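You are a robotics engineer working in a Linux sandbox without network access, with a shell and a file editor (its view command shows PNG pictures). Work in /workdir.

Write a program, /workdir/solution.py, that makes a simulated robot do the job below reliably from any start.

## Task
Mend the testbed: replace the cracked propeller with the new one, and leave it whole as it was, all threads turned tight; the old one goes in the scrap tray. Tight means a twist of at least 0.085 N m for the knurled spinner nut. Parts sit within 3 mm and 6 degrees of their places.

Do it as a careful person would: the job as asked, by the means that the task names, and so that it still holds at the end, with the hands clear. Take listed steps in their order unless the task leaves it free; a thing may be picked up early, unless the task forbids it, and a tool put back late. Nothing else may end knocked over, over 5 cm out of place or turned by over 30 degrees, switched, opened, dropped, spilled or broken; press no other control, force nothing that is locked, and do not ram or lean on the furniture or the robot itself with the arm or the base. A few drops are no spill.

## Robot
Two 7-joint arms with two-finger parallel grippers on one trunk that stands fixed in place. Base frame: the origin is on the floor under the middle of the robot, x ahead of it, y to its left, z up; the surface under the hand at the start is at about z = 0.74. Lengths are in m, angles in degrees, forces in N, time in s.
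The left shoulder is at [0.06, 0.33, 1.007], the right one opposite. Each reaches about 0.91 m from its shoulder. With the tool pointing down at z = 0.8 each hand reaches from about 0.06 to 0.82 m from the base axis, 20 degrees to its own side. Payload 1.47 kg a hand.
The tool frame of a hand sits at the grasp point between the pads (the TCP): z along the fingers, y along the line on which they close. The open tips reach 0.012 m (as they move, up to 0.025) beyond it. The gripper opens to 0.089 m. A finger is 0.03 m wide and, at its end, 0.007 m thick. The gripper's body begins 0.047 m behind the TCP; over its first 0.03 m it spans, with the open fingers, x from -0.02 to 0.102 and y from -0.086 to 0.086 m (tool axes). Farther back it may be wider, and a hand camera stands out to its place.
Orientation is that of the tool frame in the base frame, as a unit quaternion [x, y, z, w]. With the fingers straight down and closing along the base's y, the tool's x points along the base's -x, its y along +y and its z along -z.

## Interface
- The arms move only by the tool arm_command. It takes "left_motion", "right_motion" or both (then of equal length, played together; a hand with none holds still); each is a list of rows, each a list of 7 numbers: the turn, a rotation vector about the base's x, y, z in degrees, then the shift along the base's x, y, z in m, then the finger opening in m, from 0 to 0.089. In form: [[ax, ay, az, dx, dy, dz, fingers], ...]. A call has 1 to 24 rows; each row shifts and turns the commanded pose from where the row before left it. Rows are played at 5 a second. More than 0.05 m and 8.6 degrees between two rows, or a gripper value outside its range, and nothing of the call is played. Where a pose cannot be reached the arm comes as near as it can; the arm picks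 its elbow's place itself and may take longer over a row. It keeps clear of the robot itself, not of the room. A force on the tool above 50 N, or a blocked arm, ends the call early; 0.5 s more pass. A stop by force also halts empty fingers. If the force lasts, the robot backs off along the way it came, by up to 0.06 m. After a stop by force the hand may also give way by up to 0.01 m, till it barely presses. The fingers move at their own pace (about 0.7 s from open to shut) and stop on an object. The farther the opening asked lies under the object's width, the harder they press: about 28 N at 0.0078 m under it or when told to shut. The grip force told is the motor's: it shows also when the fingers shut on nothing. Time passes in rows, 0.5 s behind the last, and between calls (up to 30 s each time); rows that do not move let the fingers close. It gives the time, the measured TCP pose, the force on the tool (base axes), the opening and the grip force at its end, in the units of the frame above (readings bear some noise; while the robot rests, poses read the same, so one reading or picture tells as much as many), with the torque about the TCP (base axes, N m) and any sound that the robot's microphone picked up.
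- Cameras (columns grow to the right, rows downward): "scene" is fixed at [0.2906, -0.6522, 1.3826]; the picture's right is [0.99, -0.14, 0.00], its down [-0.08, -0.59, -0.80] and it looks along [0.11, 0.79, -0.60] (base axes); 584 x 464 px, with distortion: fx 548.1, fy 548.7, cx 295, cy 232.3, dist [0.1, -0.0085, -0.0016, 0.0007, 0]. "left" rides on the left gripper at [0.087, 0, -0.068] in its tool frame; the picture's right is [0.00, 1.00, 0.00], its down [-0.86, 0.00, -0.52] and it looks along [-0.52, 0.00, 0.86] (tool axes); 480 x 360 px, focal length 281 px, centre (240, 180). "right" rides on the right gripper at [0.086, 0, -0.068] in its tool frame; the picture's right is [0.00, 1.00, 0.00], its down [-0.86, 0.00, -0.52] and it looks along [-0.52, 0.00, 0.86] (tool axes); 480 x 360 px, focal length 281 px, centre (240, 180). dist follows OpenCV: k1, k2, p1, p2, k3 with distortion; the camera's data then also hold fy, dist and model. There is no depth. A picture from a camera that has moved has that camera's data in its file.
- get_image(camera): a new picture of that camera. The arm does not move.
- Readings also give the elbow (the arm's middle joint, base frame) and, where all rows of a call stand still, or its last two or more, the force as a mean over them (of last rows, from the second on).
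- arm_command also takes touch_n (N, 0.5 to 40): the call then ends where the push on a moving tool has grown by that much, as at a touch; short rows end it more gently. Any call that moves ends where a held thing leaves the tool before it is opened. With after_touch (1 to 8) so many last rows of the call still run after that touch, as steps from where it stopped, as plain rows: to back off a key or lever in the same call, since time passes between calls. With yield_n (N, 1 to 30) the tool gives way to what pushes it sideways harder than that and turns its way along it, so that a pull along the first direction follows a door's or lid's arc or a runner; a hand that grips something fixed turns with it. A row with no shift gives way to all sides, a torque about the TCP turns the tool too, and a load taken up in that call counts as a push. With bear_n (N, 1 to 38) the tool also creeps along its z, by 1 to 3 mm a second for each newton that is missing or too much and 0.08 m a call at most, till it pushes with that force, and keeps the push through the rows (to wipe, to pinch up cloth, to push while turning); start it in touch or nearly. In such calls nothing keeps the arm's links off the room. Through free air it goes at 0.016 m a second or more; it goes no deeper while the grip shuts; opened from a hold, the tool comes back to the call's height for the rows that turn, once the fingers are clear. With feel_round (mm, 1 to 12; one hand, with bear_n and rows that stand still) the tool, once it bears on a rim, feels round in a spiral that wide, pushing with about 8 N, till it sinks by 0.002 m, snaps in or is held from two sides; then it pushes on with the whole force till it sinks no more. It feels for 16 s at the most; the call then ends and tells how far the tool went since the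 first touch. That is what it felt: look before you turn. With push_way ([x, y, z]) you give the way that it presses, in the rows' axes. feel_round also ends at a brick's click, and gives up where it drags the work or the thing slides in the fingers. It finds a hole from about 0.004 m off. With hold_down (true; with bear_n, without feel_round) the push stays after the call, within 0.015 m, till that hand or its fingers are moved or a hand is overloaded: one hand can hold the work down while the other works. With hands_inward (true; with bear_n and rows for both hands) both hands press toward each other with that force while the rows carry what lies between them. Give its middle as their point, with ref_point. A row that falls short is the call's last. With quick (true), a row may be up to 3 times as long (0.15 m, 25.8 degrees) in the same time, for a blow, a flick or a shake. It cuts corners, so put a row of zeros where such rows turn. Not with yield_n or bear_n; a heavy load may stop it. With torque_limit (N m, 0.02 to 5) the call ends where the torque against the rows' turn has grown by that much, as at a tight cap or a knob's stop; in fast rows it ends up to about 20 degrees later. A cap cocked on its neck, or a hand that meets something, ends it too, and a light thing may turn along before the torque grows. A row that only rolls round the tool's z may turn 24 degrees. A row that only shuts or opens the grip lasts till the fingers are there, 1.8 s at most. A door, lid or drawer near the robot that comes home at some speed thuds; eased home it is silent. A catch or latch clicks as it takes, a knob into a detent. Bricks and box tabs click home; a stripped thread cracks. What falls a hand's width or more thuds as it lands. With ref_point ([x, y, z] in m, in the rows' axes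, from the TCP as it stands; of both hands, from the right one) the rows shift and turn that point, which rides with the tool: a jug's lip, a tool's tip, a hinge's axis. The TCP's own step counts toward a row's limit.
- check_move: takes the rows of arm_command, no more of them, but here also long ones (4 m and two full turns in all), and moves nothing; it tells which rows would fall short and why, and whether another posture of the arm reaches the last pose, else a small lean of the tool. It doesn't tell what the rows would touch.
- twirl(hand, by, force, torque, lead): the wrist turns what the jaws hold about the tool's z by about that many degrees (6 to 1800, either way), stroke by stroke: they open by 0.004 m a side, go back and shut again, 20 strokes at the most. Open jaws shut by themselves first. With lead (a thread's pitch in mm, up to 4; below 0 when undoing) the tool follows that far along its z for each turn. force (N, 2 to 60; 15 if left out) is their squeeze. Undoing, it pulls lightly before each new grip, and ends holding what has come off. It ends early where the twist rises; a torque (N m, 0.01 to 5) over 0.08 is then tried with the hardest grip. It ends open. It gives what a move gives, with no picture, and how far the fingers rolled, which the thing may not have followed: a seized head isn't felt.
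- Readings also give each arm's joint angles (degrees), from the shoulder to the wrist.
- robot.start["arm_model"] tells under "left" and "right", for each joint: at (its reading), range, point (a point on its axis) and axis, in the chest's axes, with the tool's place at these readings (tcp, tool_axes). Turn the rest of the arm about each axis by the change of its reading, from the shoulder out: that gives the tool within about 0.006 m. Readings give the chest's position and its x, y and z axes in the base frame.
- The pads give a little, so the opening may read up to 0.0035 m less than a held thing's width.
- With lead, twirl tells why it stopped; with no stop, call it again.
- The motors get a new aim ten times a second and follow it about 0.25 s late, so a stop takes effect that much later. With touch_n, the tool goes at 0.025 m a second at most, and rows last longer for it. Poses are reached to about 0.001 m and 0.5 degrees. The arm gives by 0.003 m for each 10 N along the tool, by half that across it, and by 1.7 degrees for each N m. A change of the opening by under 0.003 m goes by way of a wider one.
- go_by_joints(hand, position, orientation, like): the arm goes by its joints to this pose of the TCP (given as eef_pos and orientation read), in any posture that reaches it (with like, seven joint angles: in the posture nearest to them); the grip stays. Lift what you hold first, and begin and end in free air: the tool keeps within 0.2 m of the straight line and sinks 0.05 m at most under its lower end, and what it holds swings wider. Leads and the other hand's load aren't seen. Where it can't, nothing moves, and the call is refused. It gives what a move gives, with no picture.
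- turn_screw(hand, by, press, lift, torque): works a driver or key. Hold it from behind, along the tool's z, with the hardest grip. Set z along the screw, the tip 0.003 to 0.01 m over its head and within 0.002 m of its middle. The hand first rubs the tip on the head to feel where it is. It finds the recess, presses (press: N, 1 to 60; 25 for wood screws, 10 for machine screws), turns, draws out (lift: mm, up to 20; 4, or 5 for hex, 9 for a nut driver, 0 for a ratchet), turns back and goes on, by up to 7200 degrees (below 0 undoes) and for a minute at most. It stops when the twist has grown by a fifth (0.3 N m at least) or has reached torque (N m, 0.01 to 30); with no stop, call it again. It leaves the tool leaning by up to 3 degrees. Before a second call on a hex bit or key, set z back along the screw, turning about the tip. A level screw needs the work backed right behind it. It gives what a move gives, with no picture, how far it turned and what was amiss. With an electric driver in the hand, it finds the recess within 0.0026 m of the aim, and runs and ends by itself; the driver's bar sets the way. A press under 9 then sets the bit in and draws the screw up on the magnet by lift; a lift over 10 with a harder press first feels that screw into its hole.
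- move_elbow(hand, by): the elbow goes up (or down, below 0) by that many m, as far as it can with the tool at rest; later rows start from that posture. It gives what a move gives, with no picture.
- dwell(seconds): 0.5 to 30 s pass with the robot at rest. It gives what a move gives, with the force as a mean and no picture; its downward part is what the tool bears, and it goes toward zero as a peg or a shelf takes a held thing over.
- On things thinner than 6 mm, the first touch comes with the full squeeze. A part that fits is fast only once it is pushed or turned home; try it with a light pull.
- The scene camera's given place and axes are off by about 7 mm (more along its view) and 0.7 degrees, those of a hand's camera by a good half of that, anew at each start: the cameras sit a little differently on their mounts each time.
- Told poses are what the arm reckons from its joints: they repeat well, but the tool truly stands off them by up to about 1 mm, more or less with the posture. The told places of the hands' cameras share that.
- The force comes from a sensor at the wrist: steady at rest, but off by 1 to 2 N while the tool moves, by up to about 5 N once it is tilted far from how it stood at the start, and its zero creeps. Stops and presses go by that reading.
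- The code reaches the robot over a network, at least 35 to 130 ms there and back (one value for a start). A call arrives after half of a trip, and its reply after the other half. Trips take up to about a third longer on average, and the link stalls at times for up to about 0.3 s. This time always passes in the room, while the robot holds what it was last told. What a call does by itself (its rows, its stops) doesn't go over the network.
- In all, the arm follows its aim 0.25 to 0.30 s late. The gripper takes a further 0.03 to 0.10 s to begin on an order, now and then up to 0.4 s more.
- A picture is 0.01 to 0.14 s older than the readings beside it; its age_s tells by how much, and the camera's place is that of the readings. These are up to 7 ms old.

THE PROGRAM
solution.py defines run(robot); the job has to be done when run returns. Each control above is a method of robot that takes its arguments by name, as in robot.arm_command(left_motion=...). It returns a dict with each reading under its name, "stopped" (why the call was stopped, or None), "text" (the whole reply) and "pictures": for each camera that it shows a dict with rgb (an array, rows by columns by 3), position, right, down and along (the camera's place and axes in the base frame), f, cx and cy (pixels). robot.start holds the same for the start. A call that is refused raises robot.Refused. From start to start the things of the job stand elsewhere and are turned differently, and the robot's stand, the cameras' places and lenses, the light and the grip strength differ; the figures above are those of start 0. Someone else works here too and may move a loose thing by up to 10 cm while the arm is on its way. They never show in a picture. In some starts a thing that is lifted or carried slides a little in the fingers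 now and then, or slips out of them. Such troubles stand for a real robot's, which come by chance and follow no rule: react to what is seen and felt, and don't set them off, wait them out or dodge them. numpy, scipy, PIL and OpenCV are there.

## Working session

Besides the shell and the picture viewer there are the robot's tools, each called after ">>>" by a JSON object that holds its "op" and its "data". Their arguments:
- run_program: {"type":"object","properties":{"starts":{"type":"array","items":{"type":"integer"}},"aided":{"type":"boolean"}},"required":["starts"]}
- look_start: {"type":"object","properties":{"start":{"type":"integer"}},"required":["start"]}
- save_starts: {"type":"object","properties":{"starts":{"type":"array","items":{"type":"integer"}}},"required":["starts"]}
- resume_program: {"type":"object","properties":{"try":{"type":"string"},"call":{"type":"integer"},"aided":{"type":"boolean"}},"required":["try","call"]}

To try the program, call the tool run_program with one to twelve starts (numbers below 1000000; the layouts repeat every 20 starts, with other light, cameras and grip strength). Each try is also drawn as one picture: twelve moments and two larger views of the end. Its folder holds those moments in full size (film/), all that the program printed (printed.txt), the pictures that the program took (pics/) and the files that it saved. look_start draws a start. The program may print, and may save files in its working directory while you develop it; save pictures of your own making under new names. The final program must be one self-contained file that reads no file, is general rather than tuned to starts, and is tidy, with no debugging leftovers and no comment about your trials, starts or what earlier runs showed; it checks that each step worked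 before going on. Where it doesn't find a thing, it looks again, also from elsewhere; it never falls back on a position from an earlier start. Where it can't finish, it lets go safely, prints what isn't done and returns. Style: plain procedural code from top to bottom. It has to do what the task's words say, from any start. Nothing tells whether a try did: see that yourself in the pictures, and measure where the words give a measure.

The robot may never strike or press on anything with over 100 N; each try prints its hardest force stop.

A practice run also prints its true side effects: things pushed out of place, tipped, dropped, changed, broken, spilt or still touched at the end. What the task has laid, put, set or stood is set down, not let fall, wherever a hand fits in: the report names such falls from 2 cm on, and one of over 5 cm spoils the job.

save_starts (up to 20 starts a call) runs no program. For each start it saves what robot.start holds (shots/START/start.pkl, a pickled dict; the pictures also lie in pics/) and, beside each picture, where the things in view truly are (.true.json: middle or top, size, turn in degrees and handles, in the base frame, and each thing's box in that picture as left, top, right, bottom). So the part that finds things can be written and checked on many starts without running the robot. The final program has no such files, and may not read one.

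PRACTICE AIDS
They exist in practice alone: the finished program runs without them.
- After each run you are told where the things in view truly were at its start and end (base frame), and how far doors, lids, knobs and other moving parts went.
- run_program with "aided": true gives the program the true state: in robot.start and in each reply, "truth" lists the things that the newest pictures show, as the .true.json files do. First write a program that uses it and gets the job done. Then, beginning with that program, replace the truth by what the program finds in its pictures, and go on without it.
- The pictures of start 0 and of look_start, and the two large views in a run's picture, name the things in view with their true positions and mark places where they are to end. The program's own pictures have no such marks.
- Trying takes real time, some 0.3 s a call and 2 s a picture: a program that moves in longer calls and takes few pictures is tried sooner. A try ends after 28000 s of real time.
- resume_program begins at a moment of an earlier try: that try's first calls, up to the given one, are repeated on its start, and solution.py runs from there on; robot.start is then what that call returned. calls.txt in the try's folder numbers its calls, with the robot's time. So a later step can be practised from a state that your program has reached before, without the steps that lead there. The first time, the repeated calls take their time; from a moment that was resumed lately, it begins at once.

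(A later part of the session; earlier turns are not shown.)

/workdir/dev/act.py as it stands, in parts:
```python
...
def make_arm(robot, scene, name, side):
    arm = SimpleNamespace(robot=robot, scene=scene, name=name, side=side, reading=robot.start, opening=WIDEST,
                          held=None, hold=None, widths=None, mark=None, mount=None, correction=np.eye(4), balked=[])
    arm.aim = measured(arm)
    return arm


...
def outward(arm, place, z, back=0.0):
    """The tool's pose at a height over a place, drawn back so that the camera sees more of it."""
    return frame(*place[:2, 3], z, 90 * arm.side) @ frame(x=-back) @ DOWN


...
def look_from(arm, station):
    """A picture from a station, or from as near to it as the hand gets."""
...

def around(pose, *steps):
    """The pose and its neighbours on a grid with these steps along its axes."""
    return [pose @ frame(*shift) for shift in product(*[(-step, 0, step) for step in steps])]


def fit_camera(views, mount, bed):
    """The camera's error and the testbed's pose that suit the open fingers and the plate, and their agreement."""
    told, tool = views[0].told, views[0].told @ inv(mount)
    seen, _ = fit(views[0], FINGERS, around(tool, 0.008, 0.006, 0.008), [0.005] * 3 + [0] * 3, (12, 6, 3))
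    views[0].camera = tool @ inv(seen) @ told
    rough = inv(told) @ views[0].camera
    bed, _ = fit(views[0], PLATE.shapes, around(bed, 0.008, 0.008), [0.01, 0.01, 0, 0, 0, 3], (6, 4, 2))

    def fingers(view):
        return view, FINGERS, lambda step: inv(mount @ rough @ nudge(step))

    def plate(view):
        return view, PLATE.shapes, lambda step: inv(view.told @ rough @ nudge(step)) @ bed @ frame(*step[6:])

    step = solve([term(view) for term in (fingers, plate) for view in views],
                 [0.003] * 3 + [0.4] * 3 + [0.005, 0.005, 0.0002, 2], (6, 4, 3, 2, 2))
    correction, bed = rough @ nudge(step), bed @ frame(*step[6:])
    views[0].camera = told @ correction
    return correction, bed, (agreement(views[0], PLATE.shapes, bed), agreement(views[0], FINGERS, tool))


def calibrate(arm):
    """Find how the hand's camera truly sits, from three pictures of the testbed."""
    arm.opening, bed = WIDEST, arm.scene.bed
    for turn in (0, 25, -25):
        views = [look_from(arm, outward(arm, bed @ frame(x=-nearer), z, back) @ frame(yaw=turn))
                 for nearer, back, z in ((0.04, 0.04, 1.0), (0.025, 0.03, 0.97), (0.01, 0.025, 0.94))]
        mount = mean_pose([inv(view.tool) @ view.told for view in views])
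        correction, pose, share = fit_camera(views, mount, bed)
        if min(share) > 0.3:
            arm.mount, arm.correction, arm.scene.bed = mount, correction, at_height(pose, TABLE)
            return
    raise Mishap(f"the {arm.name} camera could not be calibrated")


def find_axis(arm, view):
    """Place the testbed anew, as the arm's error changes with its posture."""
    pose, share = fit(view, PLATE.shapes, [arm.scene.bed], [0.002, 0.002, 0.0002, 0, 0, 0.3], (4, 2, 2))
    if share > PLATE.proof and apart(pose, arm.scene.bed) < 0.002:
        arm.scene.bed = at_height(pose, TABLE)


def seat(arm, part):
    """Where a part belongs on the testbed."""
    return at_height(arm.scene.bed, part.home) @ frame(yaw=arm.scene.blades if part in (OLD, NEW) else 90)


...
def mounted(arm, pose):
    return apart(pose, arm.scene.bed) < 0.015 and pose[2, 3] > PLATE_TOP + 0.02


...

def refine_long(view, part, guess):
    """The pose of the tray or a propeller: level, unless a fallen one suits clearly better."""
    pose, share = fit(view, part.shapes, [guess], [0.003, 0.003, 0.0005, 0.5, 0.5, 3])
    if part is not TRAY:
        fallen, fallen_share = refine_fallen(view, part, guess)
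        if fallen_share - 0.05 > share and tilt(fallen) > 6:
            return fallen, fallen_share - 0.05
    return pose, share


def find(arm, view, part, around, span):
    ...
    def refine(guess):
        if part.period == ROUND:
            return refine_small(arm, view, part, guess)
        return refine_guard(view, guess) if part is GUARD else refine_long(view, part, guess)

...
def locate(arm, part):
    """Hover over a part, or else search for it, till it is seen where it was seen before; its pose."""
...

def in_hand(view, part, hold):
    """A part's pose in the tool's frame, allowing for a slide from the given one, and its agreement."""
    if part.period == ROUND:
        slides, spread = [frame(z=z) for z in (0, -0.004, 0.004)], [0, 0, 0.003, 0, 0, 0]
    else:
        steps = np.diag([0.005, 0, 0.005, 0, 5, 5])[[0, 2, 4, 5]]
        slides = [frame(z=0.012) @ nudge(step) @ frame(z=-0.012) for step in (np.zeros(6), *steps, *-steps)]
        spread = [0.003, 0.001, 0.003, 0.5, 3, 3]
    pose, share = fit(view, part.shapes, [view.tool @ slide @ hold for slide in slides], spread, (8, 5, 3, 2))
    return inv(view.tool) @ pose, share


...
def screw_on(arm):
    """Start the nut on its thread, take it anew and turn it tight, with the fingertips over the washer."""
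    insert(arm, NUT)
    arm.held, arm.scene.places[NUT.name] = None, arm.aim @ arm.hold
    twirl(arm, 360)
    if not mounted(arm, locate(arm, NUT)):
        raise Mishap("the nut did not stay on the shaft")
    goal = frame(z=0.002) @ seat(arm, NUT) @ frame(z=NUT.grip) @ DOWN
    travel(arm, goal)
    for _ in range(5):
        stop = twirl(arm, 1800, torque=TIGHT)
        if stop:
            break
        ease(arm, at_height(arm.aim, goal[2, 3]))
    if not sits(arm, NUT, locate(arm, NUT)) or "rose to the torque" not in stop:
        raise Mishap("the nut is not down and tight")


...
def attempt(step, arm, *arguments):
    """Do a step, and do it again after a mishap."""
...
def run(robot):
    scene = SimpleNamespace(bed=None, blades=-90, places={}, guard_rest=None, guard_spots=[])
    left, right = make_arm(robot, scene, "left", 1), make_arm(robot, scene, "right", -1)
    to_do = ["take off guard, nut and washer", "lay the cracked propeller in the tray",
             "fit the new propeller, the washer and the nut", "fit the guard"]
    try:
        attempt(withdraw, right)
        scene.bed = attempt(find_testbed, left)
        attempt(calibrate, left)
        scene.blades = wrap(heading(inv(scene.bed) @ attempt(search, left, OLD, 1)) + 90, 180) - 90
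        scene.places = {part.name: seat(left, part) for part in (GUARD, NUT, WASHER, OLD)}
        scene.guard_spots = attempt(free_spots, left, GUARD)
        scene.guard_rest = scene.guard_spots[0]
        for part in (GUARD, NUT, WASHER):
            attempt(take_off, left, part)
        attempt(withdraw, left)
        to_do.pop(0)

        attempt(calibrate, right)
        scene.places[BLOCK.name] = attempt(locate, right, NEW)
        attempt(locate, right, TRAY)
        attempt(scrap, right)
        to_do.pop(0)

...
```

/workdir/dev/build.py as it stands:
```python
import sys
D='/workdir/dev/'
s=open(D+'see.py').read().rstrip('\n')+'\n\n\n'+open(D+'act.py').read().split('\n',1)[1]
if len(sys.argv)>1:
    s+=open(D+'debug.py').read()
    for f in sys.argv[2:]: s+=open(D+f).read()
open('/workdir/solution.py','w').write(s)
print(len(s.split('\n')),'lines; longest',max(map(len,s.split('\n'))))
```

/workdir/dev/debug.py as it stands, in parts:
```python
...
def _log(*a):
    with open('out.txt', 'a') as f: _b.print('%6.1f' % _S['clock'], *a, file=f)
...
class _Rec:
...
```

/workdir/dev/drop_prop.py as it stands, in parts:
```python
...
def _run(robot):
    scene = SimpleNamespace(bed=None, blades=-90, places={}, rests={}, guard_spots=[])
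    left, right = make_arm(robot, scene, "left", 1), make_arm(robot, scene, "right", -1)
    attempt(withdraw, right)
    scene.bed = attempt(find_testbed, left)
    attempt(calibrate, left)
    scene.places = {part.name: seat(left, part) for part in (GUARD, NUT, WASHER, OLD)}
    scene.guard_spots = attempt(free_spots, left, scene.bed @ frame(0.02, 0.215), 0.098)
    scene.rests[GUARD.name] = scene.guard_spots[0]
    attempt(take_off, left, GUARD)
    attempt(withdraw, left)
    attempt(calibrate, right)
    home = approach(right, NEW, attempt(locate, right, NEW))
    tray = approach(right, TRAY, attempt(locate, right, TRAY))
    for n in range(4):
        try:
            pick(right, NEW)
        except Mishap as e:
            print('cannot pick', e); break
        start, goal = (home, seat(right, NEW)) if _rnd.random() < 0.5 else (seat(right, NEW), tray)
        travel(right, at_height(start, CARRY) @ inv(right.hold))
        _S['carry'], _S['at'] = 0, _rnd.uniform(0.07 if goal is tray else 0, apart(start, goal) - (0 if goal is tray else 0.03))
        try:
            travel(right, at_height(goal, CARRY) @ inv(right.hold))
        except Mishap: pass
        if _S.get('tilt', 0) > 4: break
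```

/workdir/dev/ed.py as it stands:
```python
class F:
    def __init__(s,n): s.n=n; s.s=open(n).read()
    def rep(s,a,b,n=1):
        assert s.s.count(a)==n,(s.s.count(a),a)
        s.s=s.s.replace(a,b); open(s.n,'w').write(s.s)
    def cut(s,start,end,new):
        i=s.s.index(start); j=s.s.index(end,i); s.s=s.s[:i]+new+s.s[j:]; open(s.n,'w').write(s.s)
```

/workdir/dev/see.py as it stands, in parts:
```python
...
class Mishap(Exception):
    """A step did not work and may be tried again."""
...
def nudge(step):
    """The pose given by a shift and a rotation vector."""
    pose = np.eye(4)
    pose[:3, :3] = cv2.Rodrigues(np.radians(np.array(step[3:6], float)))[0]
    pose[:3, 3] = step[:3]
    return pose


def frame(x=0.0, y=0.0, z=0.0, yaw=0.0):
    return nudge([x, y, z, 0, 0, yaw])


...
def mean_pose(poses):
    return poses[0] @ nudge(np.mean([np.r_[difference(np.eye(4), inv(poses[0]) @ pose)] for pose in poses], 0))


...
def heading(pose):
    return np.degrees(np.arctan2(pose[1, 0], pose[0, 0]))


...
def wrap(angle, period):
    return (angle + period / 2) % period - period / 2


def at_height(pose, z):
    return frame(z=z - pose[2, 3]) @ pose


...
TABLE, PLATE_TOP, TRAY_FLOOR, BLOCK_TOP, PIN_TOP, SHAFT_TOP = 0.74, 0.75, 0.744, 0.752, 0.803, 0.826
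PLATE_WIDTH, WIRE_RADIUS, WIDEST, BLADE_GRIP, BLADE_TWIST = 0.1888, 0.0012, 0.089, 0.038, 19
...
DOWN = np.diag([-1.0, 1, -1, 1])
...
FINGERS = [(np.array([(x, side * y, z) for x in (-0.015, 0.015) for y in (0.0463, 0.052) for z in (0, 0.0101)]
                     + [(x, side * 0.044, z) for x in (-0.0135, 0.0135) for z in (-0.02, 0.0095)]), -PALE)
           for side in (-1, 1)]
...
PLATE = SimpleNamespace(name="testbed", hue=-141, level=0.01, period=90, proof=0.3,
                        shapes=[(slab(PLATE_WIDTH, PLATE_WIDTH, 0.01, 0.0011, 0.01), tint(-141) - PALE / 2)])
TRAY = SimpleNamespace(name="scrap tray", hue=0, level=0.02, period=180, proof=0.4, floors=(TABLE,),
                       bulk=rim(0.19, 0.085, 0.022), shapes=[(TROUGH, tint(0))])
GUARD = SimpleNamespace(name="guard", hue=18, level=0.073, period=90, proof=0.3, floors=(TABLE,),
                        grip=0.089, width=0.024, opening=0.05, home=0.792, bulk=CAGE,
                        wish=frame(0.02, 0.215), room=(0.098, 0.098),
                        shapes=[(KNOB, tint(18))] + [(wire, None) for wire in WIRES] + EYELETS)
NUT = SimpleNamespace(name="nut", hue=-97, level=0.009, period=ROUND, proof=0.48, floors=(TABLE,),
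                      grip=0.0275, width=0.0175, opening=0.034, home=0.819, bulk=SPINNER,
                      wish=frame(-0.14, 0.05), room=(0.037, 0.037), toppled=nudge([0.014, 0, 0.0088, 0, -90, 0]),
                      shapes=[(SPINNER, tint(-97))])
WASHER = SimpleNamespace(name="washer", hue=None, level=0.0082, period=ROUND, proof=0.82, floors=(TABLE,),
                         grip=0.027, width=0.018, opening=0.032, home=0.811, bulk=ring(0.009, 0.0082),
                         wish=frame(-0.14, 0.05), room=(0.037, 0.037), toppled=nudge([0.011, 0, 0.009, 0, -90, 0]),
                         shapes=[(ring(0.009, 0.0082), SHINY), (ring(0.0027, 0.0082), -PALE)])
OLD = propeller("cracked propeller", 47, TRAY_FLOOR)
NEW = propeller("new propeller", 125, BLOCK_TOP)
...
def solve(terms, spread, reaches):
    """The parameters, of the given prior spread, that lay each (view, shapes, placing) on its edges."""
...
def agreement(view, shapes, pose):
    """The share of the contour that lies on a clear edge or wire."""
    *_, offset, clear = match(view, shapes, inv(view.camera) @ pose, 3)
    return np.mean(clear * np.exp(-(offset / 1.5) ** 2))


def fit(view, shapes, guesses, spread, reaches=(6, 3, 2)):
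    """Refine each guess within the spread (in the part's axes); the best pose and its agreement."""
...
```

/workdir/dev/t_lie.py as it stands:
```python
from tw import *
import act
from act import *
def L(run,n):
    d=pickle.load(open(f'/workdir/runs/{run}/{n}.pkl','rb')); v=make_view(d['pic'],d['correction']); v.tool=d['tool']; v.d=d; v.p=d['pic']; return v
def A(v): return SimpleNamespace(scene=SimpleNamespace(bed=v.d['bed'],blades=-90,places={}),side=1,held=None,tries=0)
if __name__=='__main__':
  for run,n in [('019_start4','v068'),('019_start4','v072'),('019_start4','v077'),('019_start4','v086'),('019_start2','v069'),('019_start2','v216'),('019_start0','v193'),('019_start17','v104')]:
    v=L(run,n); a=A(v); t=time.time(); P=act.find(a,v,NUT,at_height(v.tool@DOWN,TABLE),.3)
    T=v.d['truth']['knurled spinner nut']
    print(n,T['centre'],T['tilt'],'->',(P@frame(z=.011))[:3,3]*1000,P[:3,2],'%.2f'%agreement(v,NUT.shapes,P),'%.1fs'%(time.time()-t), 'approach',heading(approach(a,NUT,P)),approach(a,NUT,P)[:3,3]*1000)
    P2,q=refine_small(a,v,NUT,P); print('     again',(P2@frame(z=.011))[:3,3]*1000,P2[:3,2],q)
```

View /workdir/m.png

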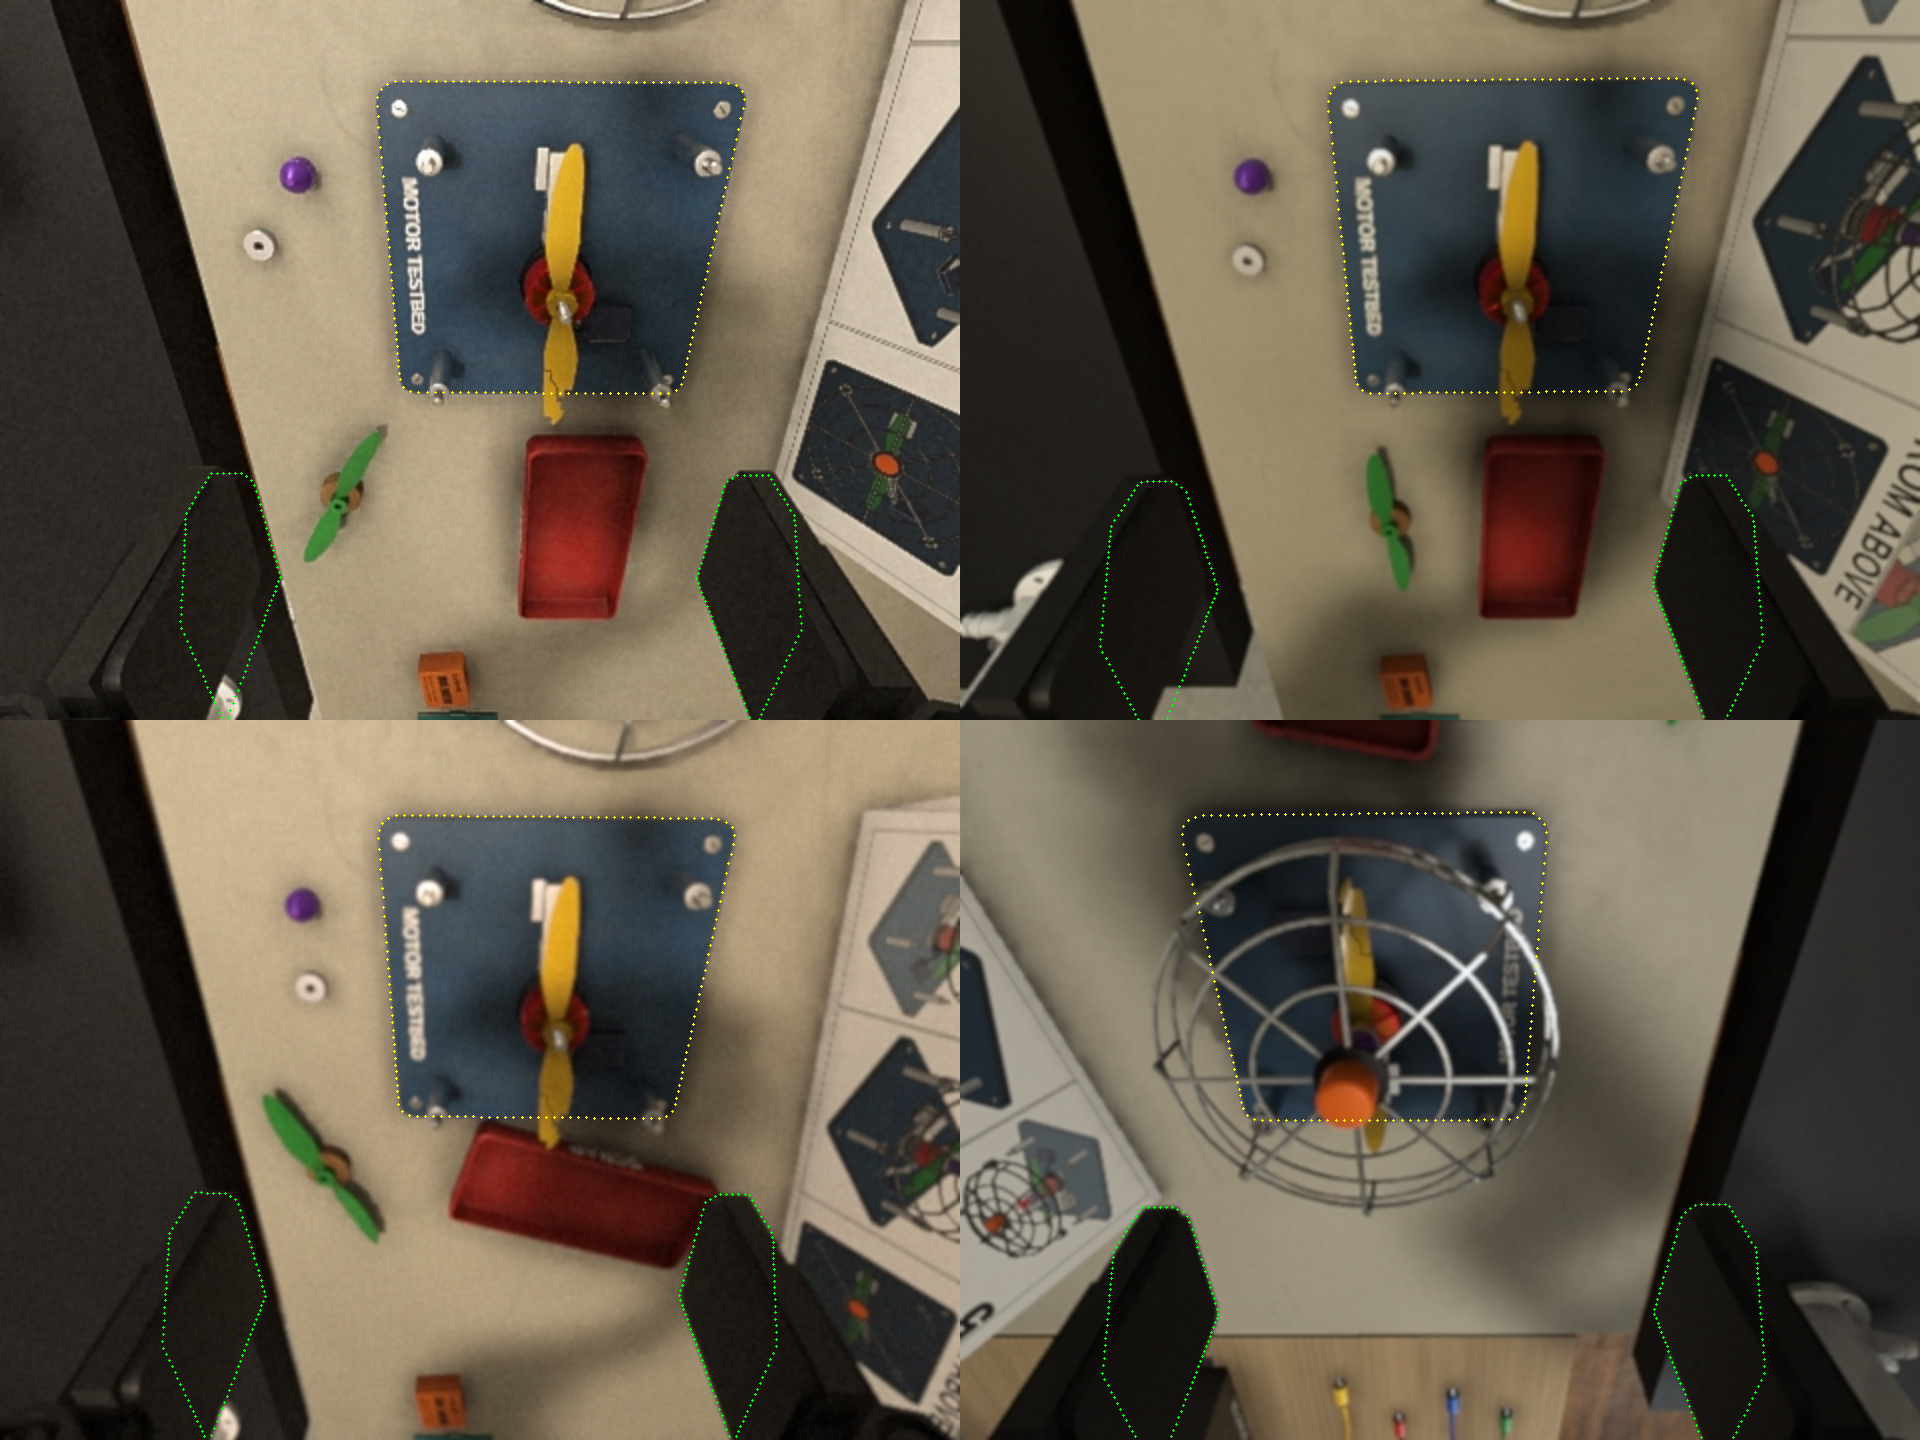

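```bash
cd /workdir/dev; python3 - <<'E'
from ed import F
a=F('act.py')
a.cut('def around(pose, *steps):','def find_axis(arm, view):','''def fit_camera(views, mount, bed):
    """The camera's error and the testbed's pose that suit the plate and the open fingers, and their agreement.
    The dark fingers are sought in the brightest of the views, pixel by pixel."""
    def plate(view):
        return view, PLATE.shapes, lambda step: inv(view.told @ rough @ nudge(step)) @ bed @ frame(*step[6:])

    first, steps = views[0], (-0.007, 0, 0.007)
    hand = SimpleNamespace(rgb=np.max([view.rgb for view in views], 0), camera=mount, f=first.f, centre=first.centre)
    shifts = [frame(*shift) for shift in product(steps, repeat=3)]
    rough = inv(mount) @ inv(fit(hand, FINGERS, shifts, [0.005] * 3 + [0] * 3, (12, 6, 3))[0]) @ mount
    first.camera = first.told @ rough
    bed, _ = fit(first, PLATE.shapes, [bed @ frame(*shift) for shift in product(steps, repeat=2)],
                 [0.01, 0.01, 0, 0, 0, 3])
    fingers = hand, FINGERS, lambda step: inv(mount @ rough @ nudge(step))
    step = solve([fingers] * len(views) + [plate(view) for view in views],
                 [0.003] * 3 + [0.4] * 3 + [0.005, 0.005, 0.0002, 2], (6, 4, 3, 2, 2))
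    correction, bed = rough @ nudge(step), bed @ frame(*step[6:])
    first.camera, hand.camera = first.told @ correction, mount @ correction
    return correction, bed, (agreement(first, PLATE.shapes, bed), agreement(hand, FINGERS, np.eye(4)))


def calibrate(arm):
    """Find how the hand's camera truly sits, from three pictures of the testbed."""
    arm.opening, bed = WIDEST, arm.scene.bed
    for turn in (0, 25, -25):
        views = [look_from(arm, outward(arm, bed @ frame(x=aside), z, back) @ frame(yaw=turn))
                 for aside, back, z in ((-0.03, 0.04, 1.0), (0.04, 0.03, 0.965), (0.005, 0.025, 0.94))]
        mount = mean_pose([inv(view.tool) @ view.told for view in views])
        correction, pose, share = fit_camera(views, mount, bed)
        if min(share) > 0.3:
            arm.mount, arm.correction, arm.scene.bed = mount, correction, at_height(pose, TABLE)
            return
    raise Mishap(f"the {arm.name} camera could not be calibrated")


''')
a.rep('''def refine_long(view, part, guess):
    """The pose of the tray or a propeller: level, unless a fallen one suits clearly better."""
    pose, share = fit(view, part.shapes, [guess], [0.003, 0.003, 0.0005, 0.5, 0.5, 3])
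''','''def refine_long(arm, view, part, guess):
    """The pose of the tray or a propeller: level, unless a fallen one suits clearly better."""
    turns = [guess @ frame(yaw=yaw) for yaw in range(0, 180 if mounted(arm, guess) else 1, 6)]
    pose, share = fit(view, part.shapes, turns, [0.003, 0.003, 0.0005, 0.5, 0.5, 3])
''')
a.rep("else refine_long(view, part, guess)","else refine_long(arm, view, part, guess)")
a.rep('''def in_hand(view, part, hold):''','''def find_blades(arm):
    """How the cracked propeller is turned on the testbed."""
    arm.scene.places[OLD.name] = seat(arm, OLD)
    pose = locate(arm, OLD)
    if not mounted(arm, pose):
        raise Mishap("the cracked propeller was not seen on the testbed")
    return wrap(heading(inv(arm.scene.bed) @ pose) + 90, 180) - 90


def in_hand(view, part, hold):''')
a.rep('''        scene.blades = wrap(heading(inv(scene.bed) @ attempt(search, left, OLD, 1)) + 90, 180) - 90
''','')
a.rep('''        for part in (GUARD, NUT, WASHER):
            attempt(take_off, left, part)
''','''        attempt(take_off, left, GUARD)
        scene.blades = attempt(find_blades, left)
        attempt(take_off, left, NUT)
        attempt(take_off, left, WASHER)
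''')
a.rep("goal = frame(z=0.002) @ seat(arm, NUT) @ frame(z=NUT.grip) @ DOWN","goal = seat(arm, NUT) @ frame(z=NUT.grip + 0.003) @ DOWN")
E
cat > calonly.py <<'E'


def run(robot):
    robot = _Rec(robot)
    scene = SimpleNamespace(bed=None, blades=-90, places={}, guard_rest=None, guard_spots=[])
    left, right = make_arm(robot, scene, "left", 1), make_arm(robot, scene, "right", -1)
    try:
        attempt(withdraw, right)
        scene.bed = attempt(find_testbed, left)
        attempt(calibrate, left)
        attempt(free_spots, left, GUARD)
        attempt(withdraw, left)
        attempt(calibrate, right)
        attempt(locate, right, NEW)
        attempt(locate, right, TRAY)
        attempt(withdraw, right)
    except Exception:
        _log(_tb.format_exc())
E
python3 build.py debug calonly.py; OMP_NUM_THREADS=1 OPENBLAS_NUM_THREADS=1 timeout 550 python3 t_cal2.py 2 | awk '/BAD/ || $0 ~ / q 0.[0-9]+ 0.[0-3]/ || /^(13|16|101|7) /'
```

```text
1193 lines; longest 309
7 left [ 0.62 -1.04  3.48  0.28 -0.2   0.27] q 0.58 0.53 axis err [ 0.35 -0.33] 0.7s
7 right [ 0.77  3.45 -2.25 -0.28 -0.26  0.43] q 0.92 0.61 axis err [-0.73  0.49] 0.7s
13 left [-4.13 -3.88 -1.81 -0.03 -0.17 -0.25] q 0.71 0.55 axis err [-1.12  0.7 ] 0.7s
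13 right [ 0.37  1.3   3.87  0.09  0.12 -0.27] q 0.94 0.58 axis err [-0.12  0.61] 0.7s
16 left [ 2.21  4.42 -2.69 -0.12  0.01  0.49] q 0.58 0.61 axis err [-0.04  0.52] 1.5s
16 right [ 1.89  2.13  7.15  0.08 -0.06  0.34] q 0.86 0.47 axis err [-0.23  0.06] 0.6s
101 left [ 0.38  1.21 -7.34  0.09  0.09 -0.31] q 0.65 0.61 axis err [-0.6   0.62] 0.8s
101 right [ 0.48 -0.09 -2.    0.25  0.11 -0.2 ] q 0.87 0.54 axis err [-0.27 -0.03] 0.7s
```

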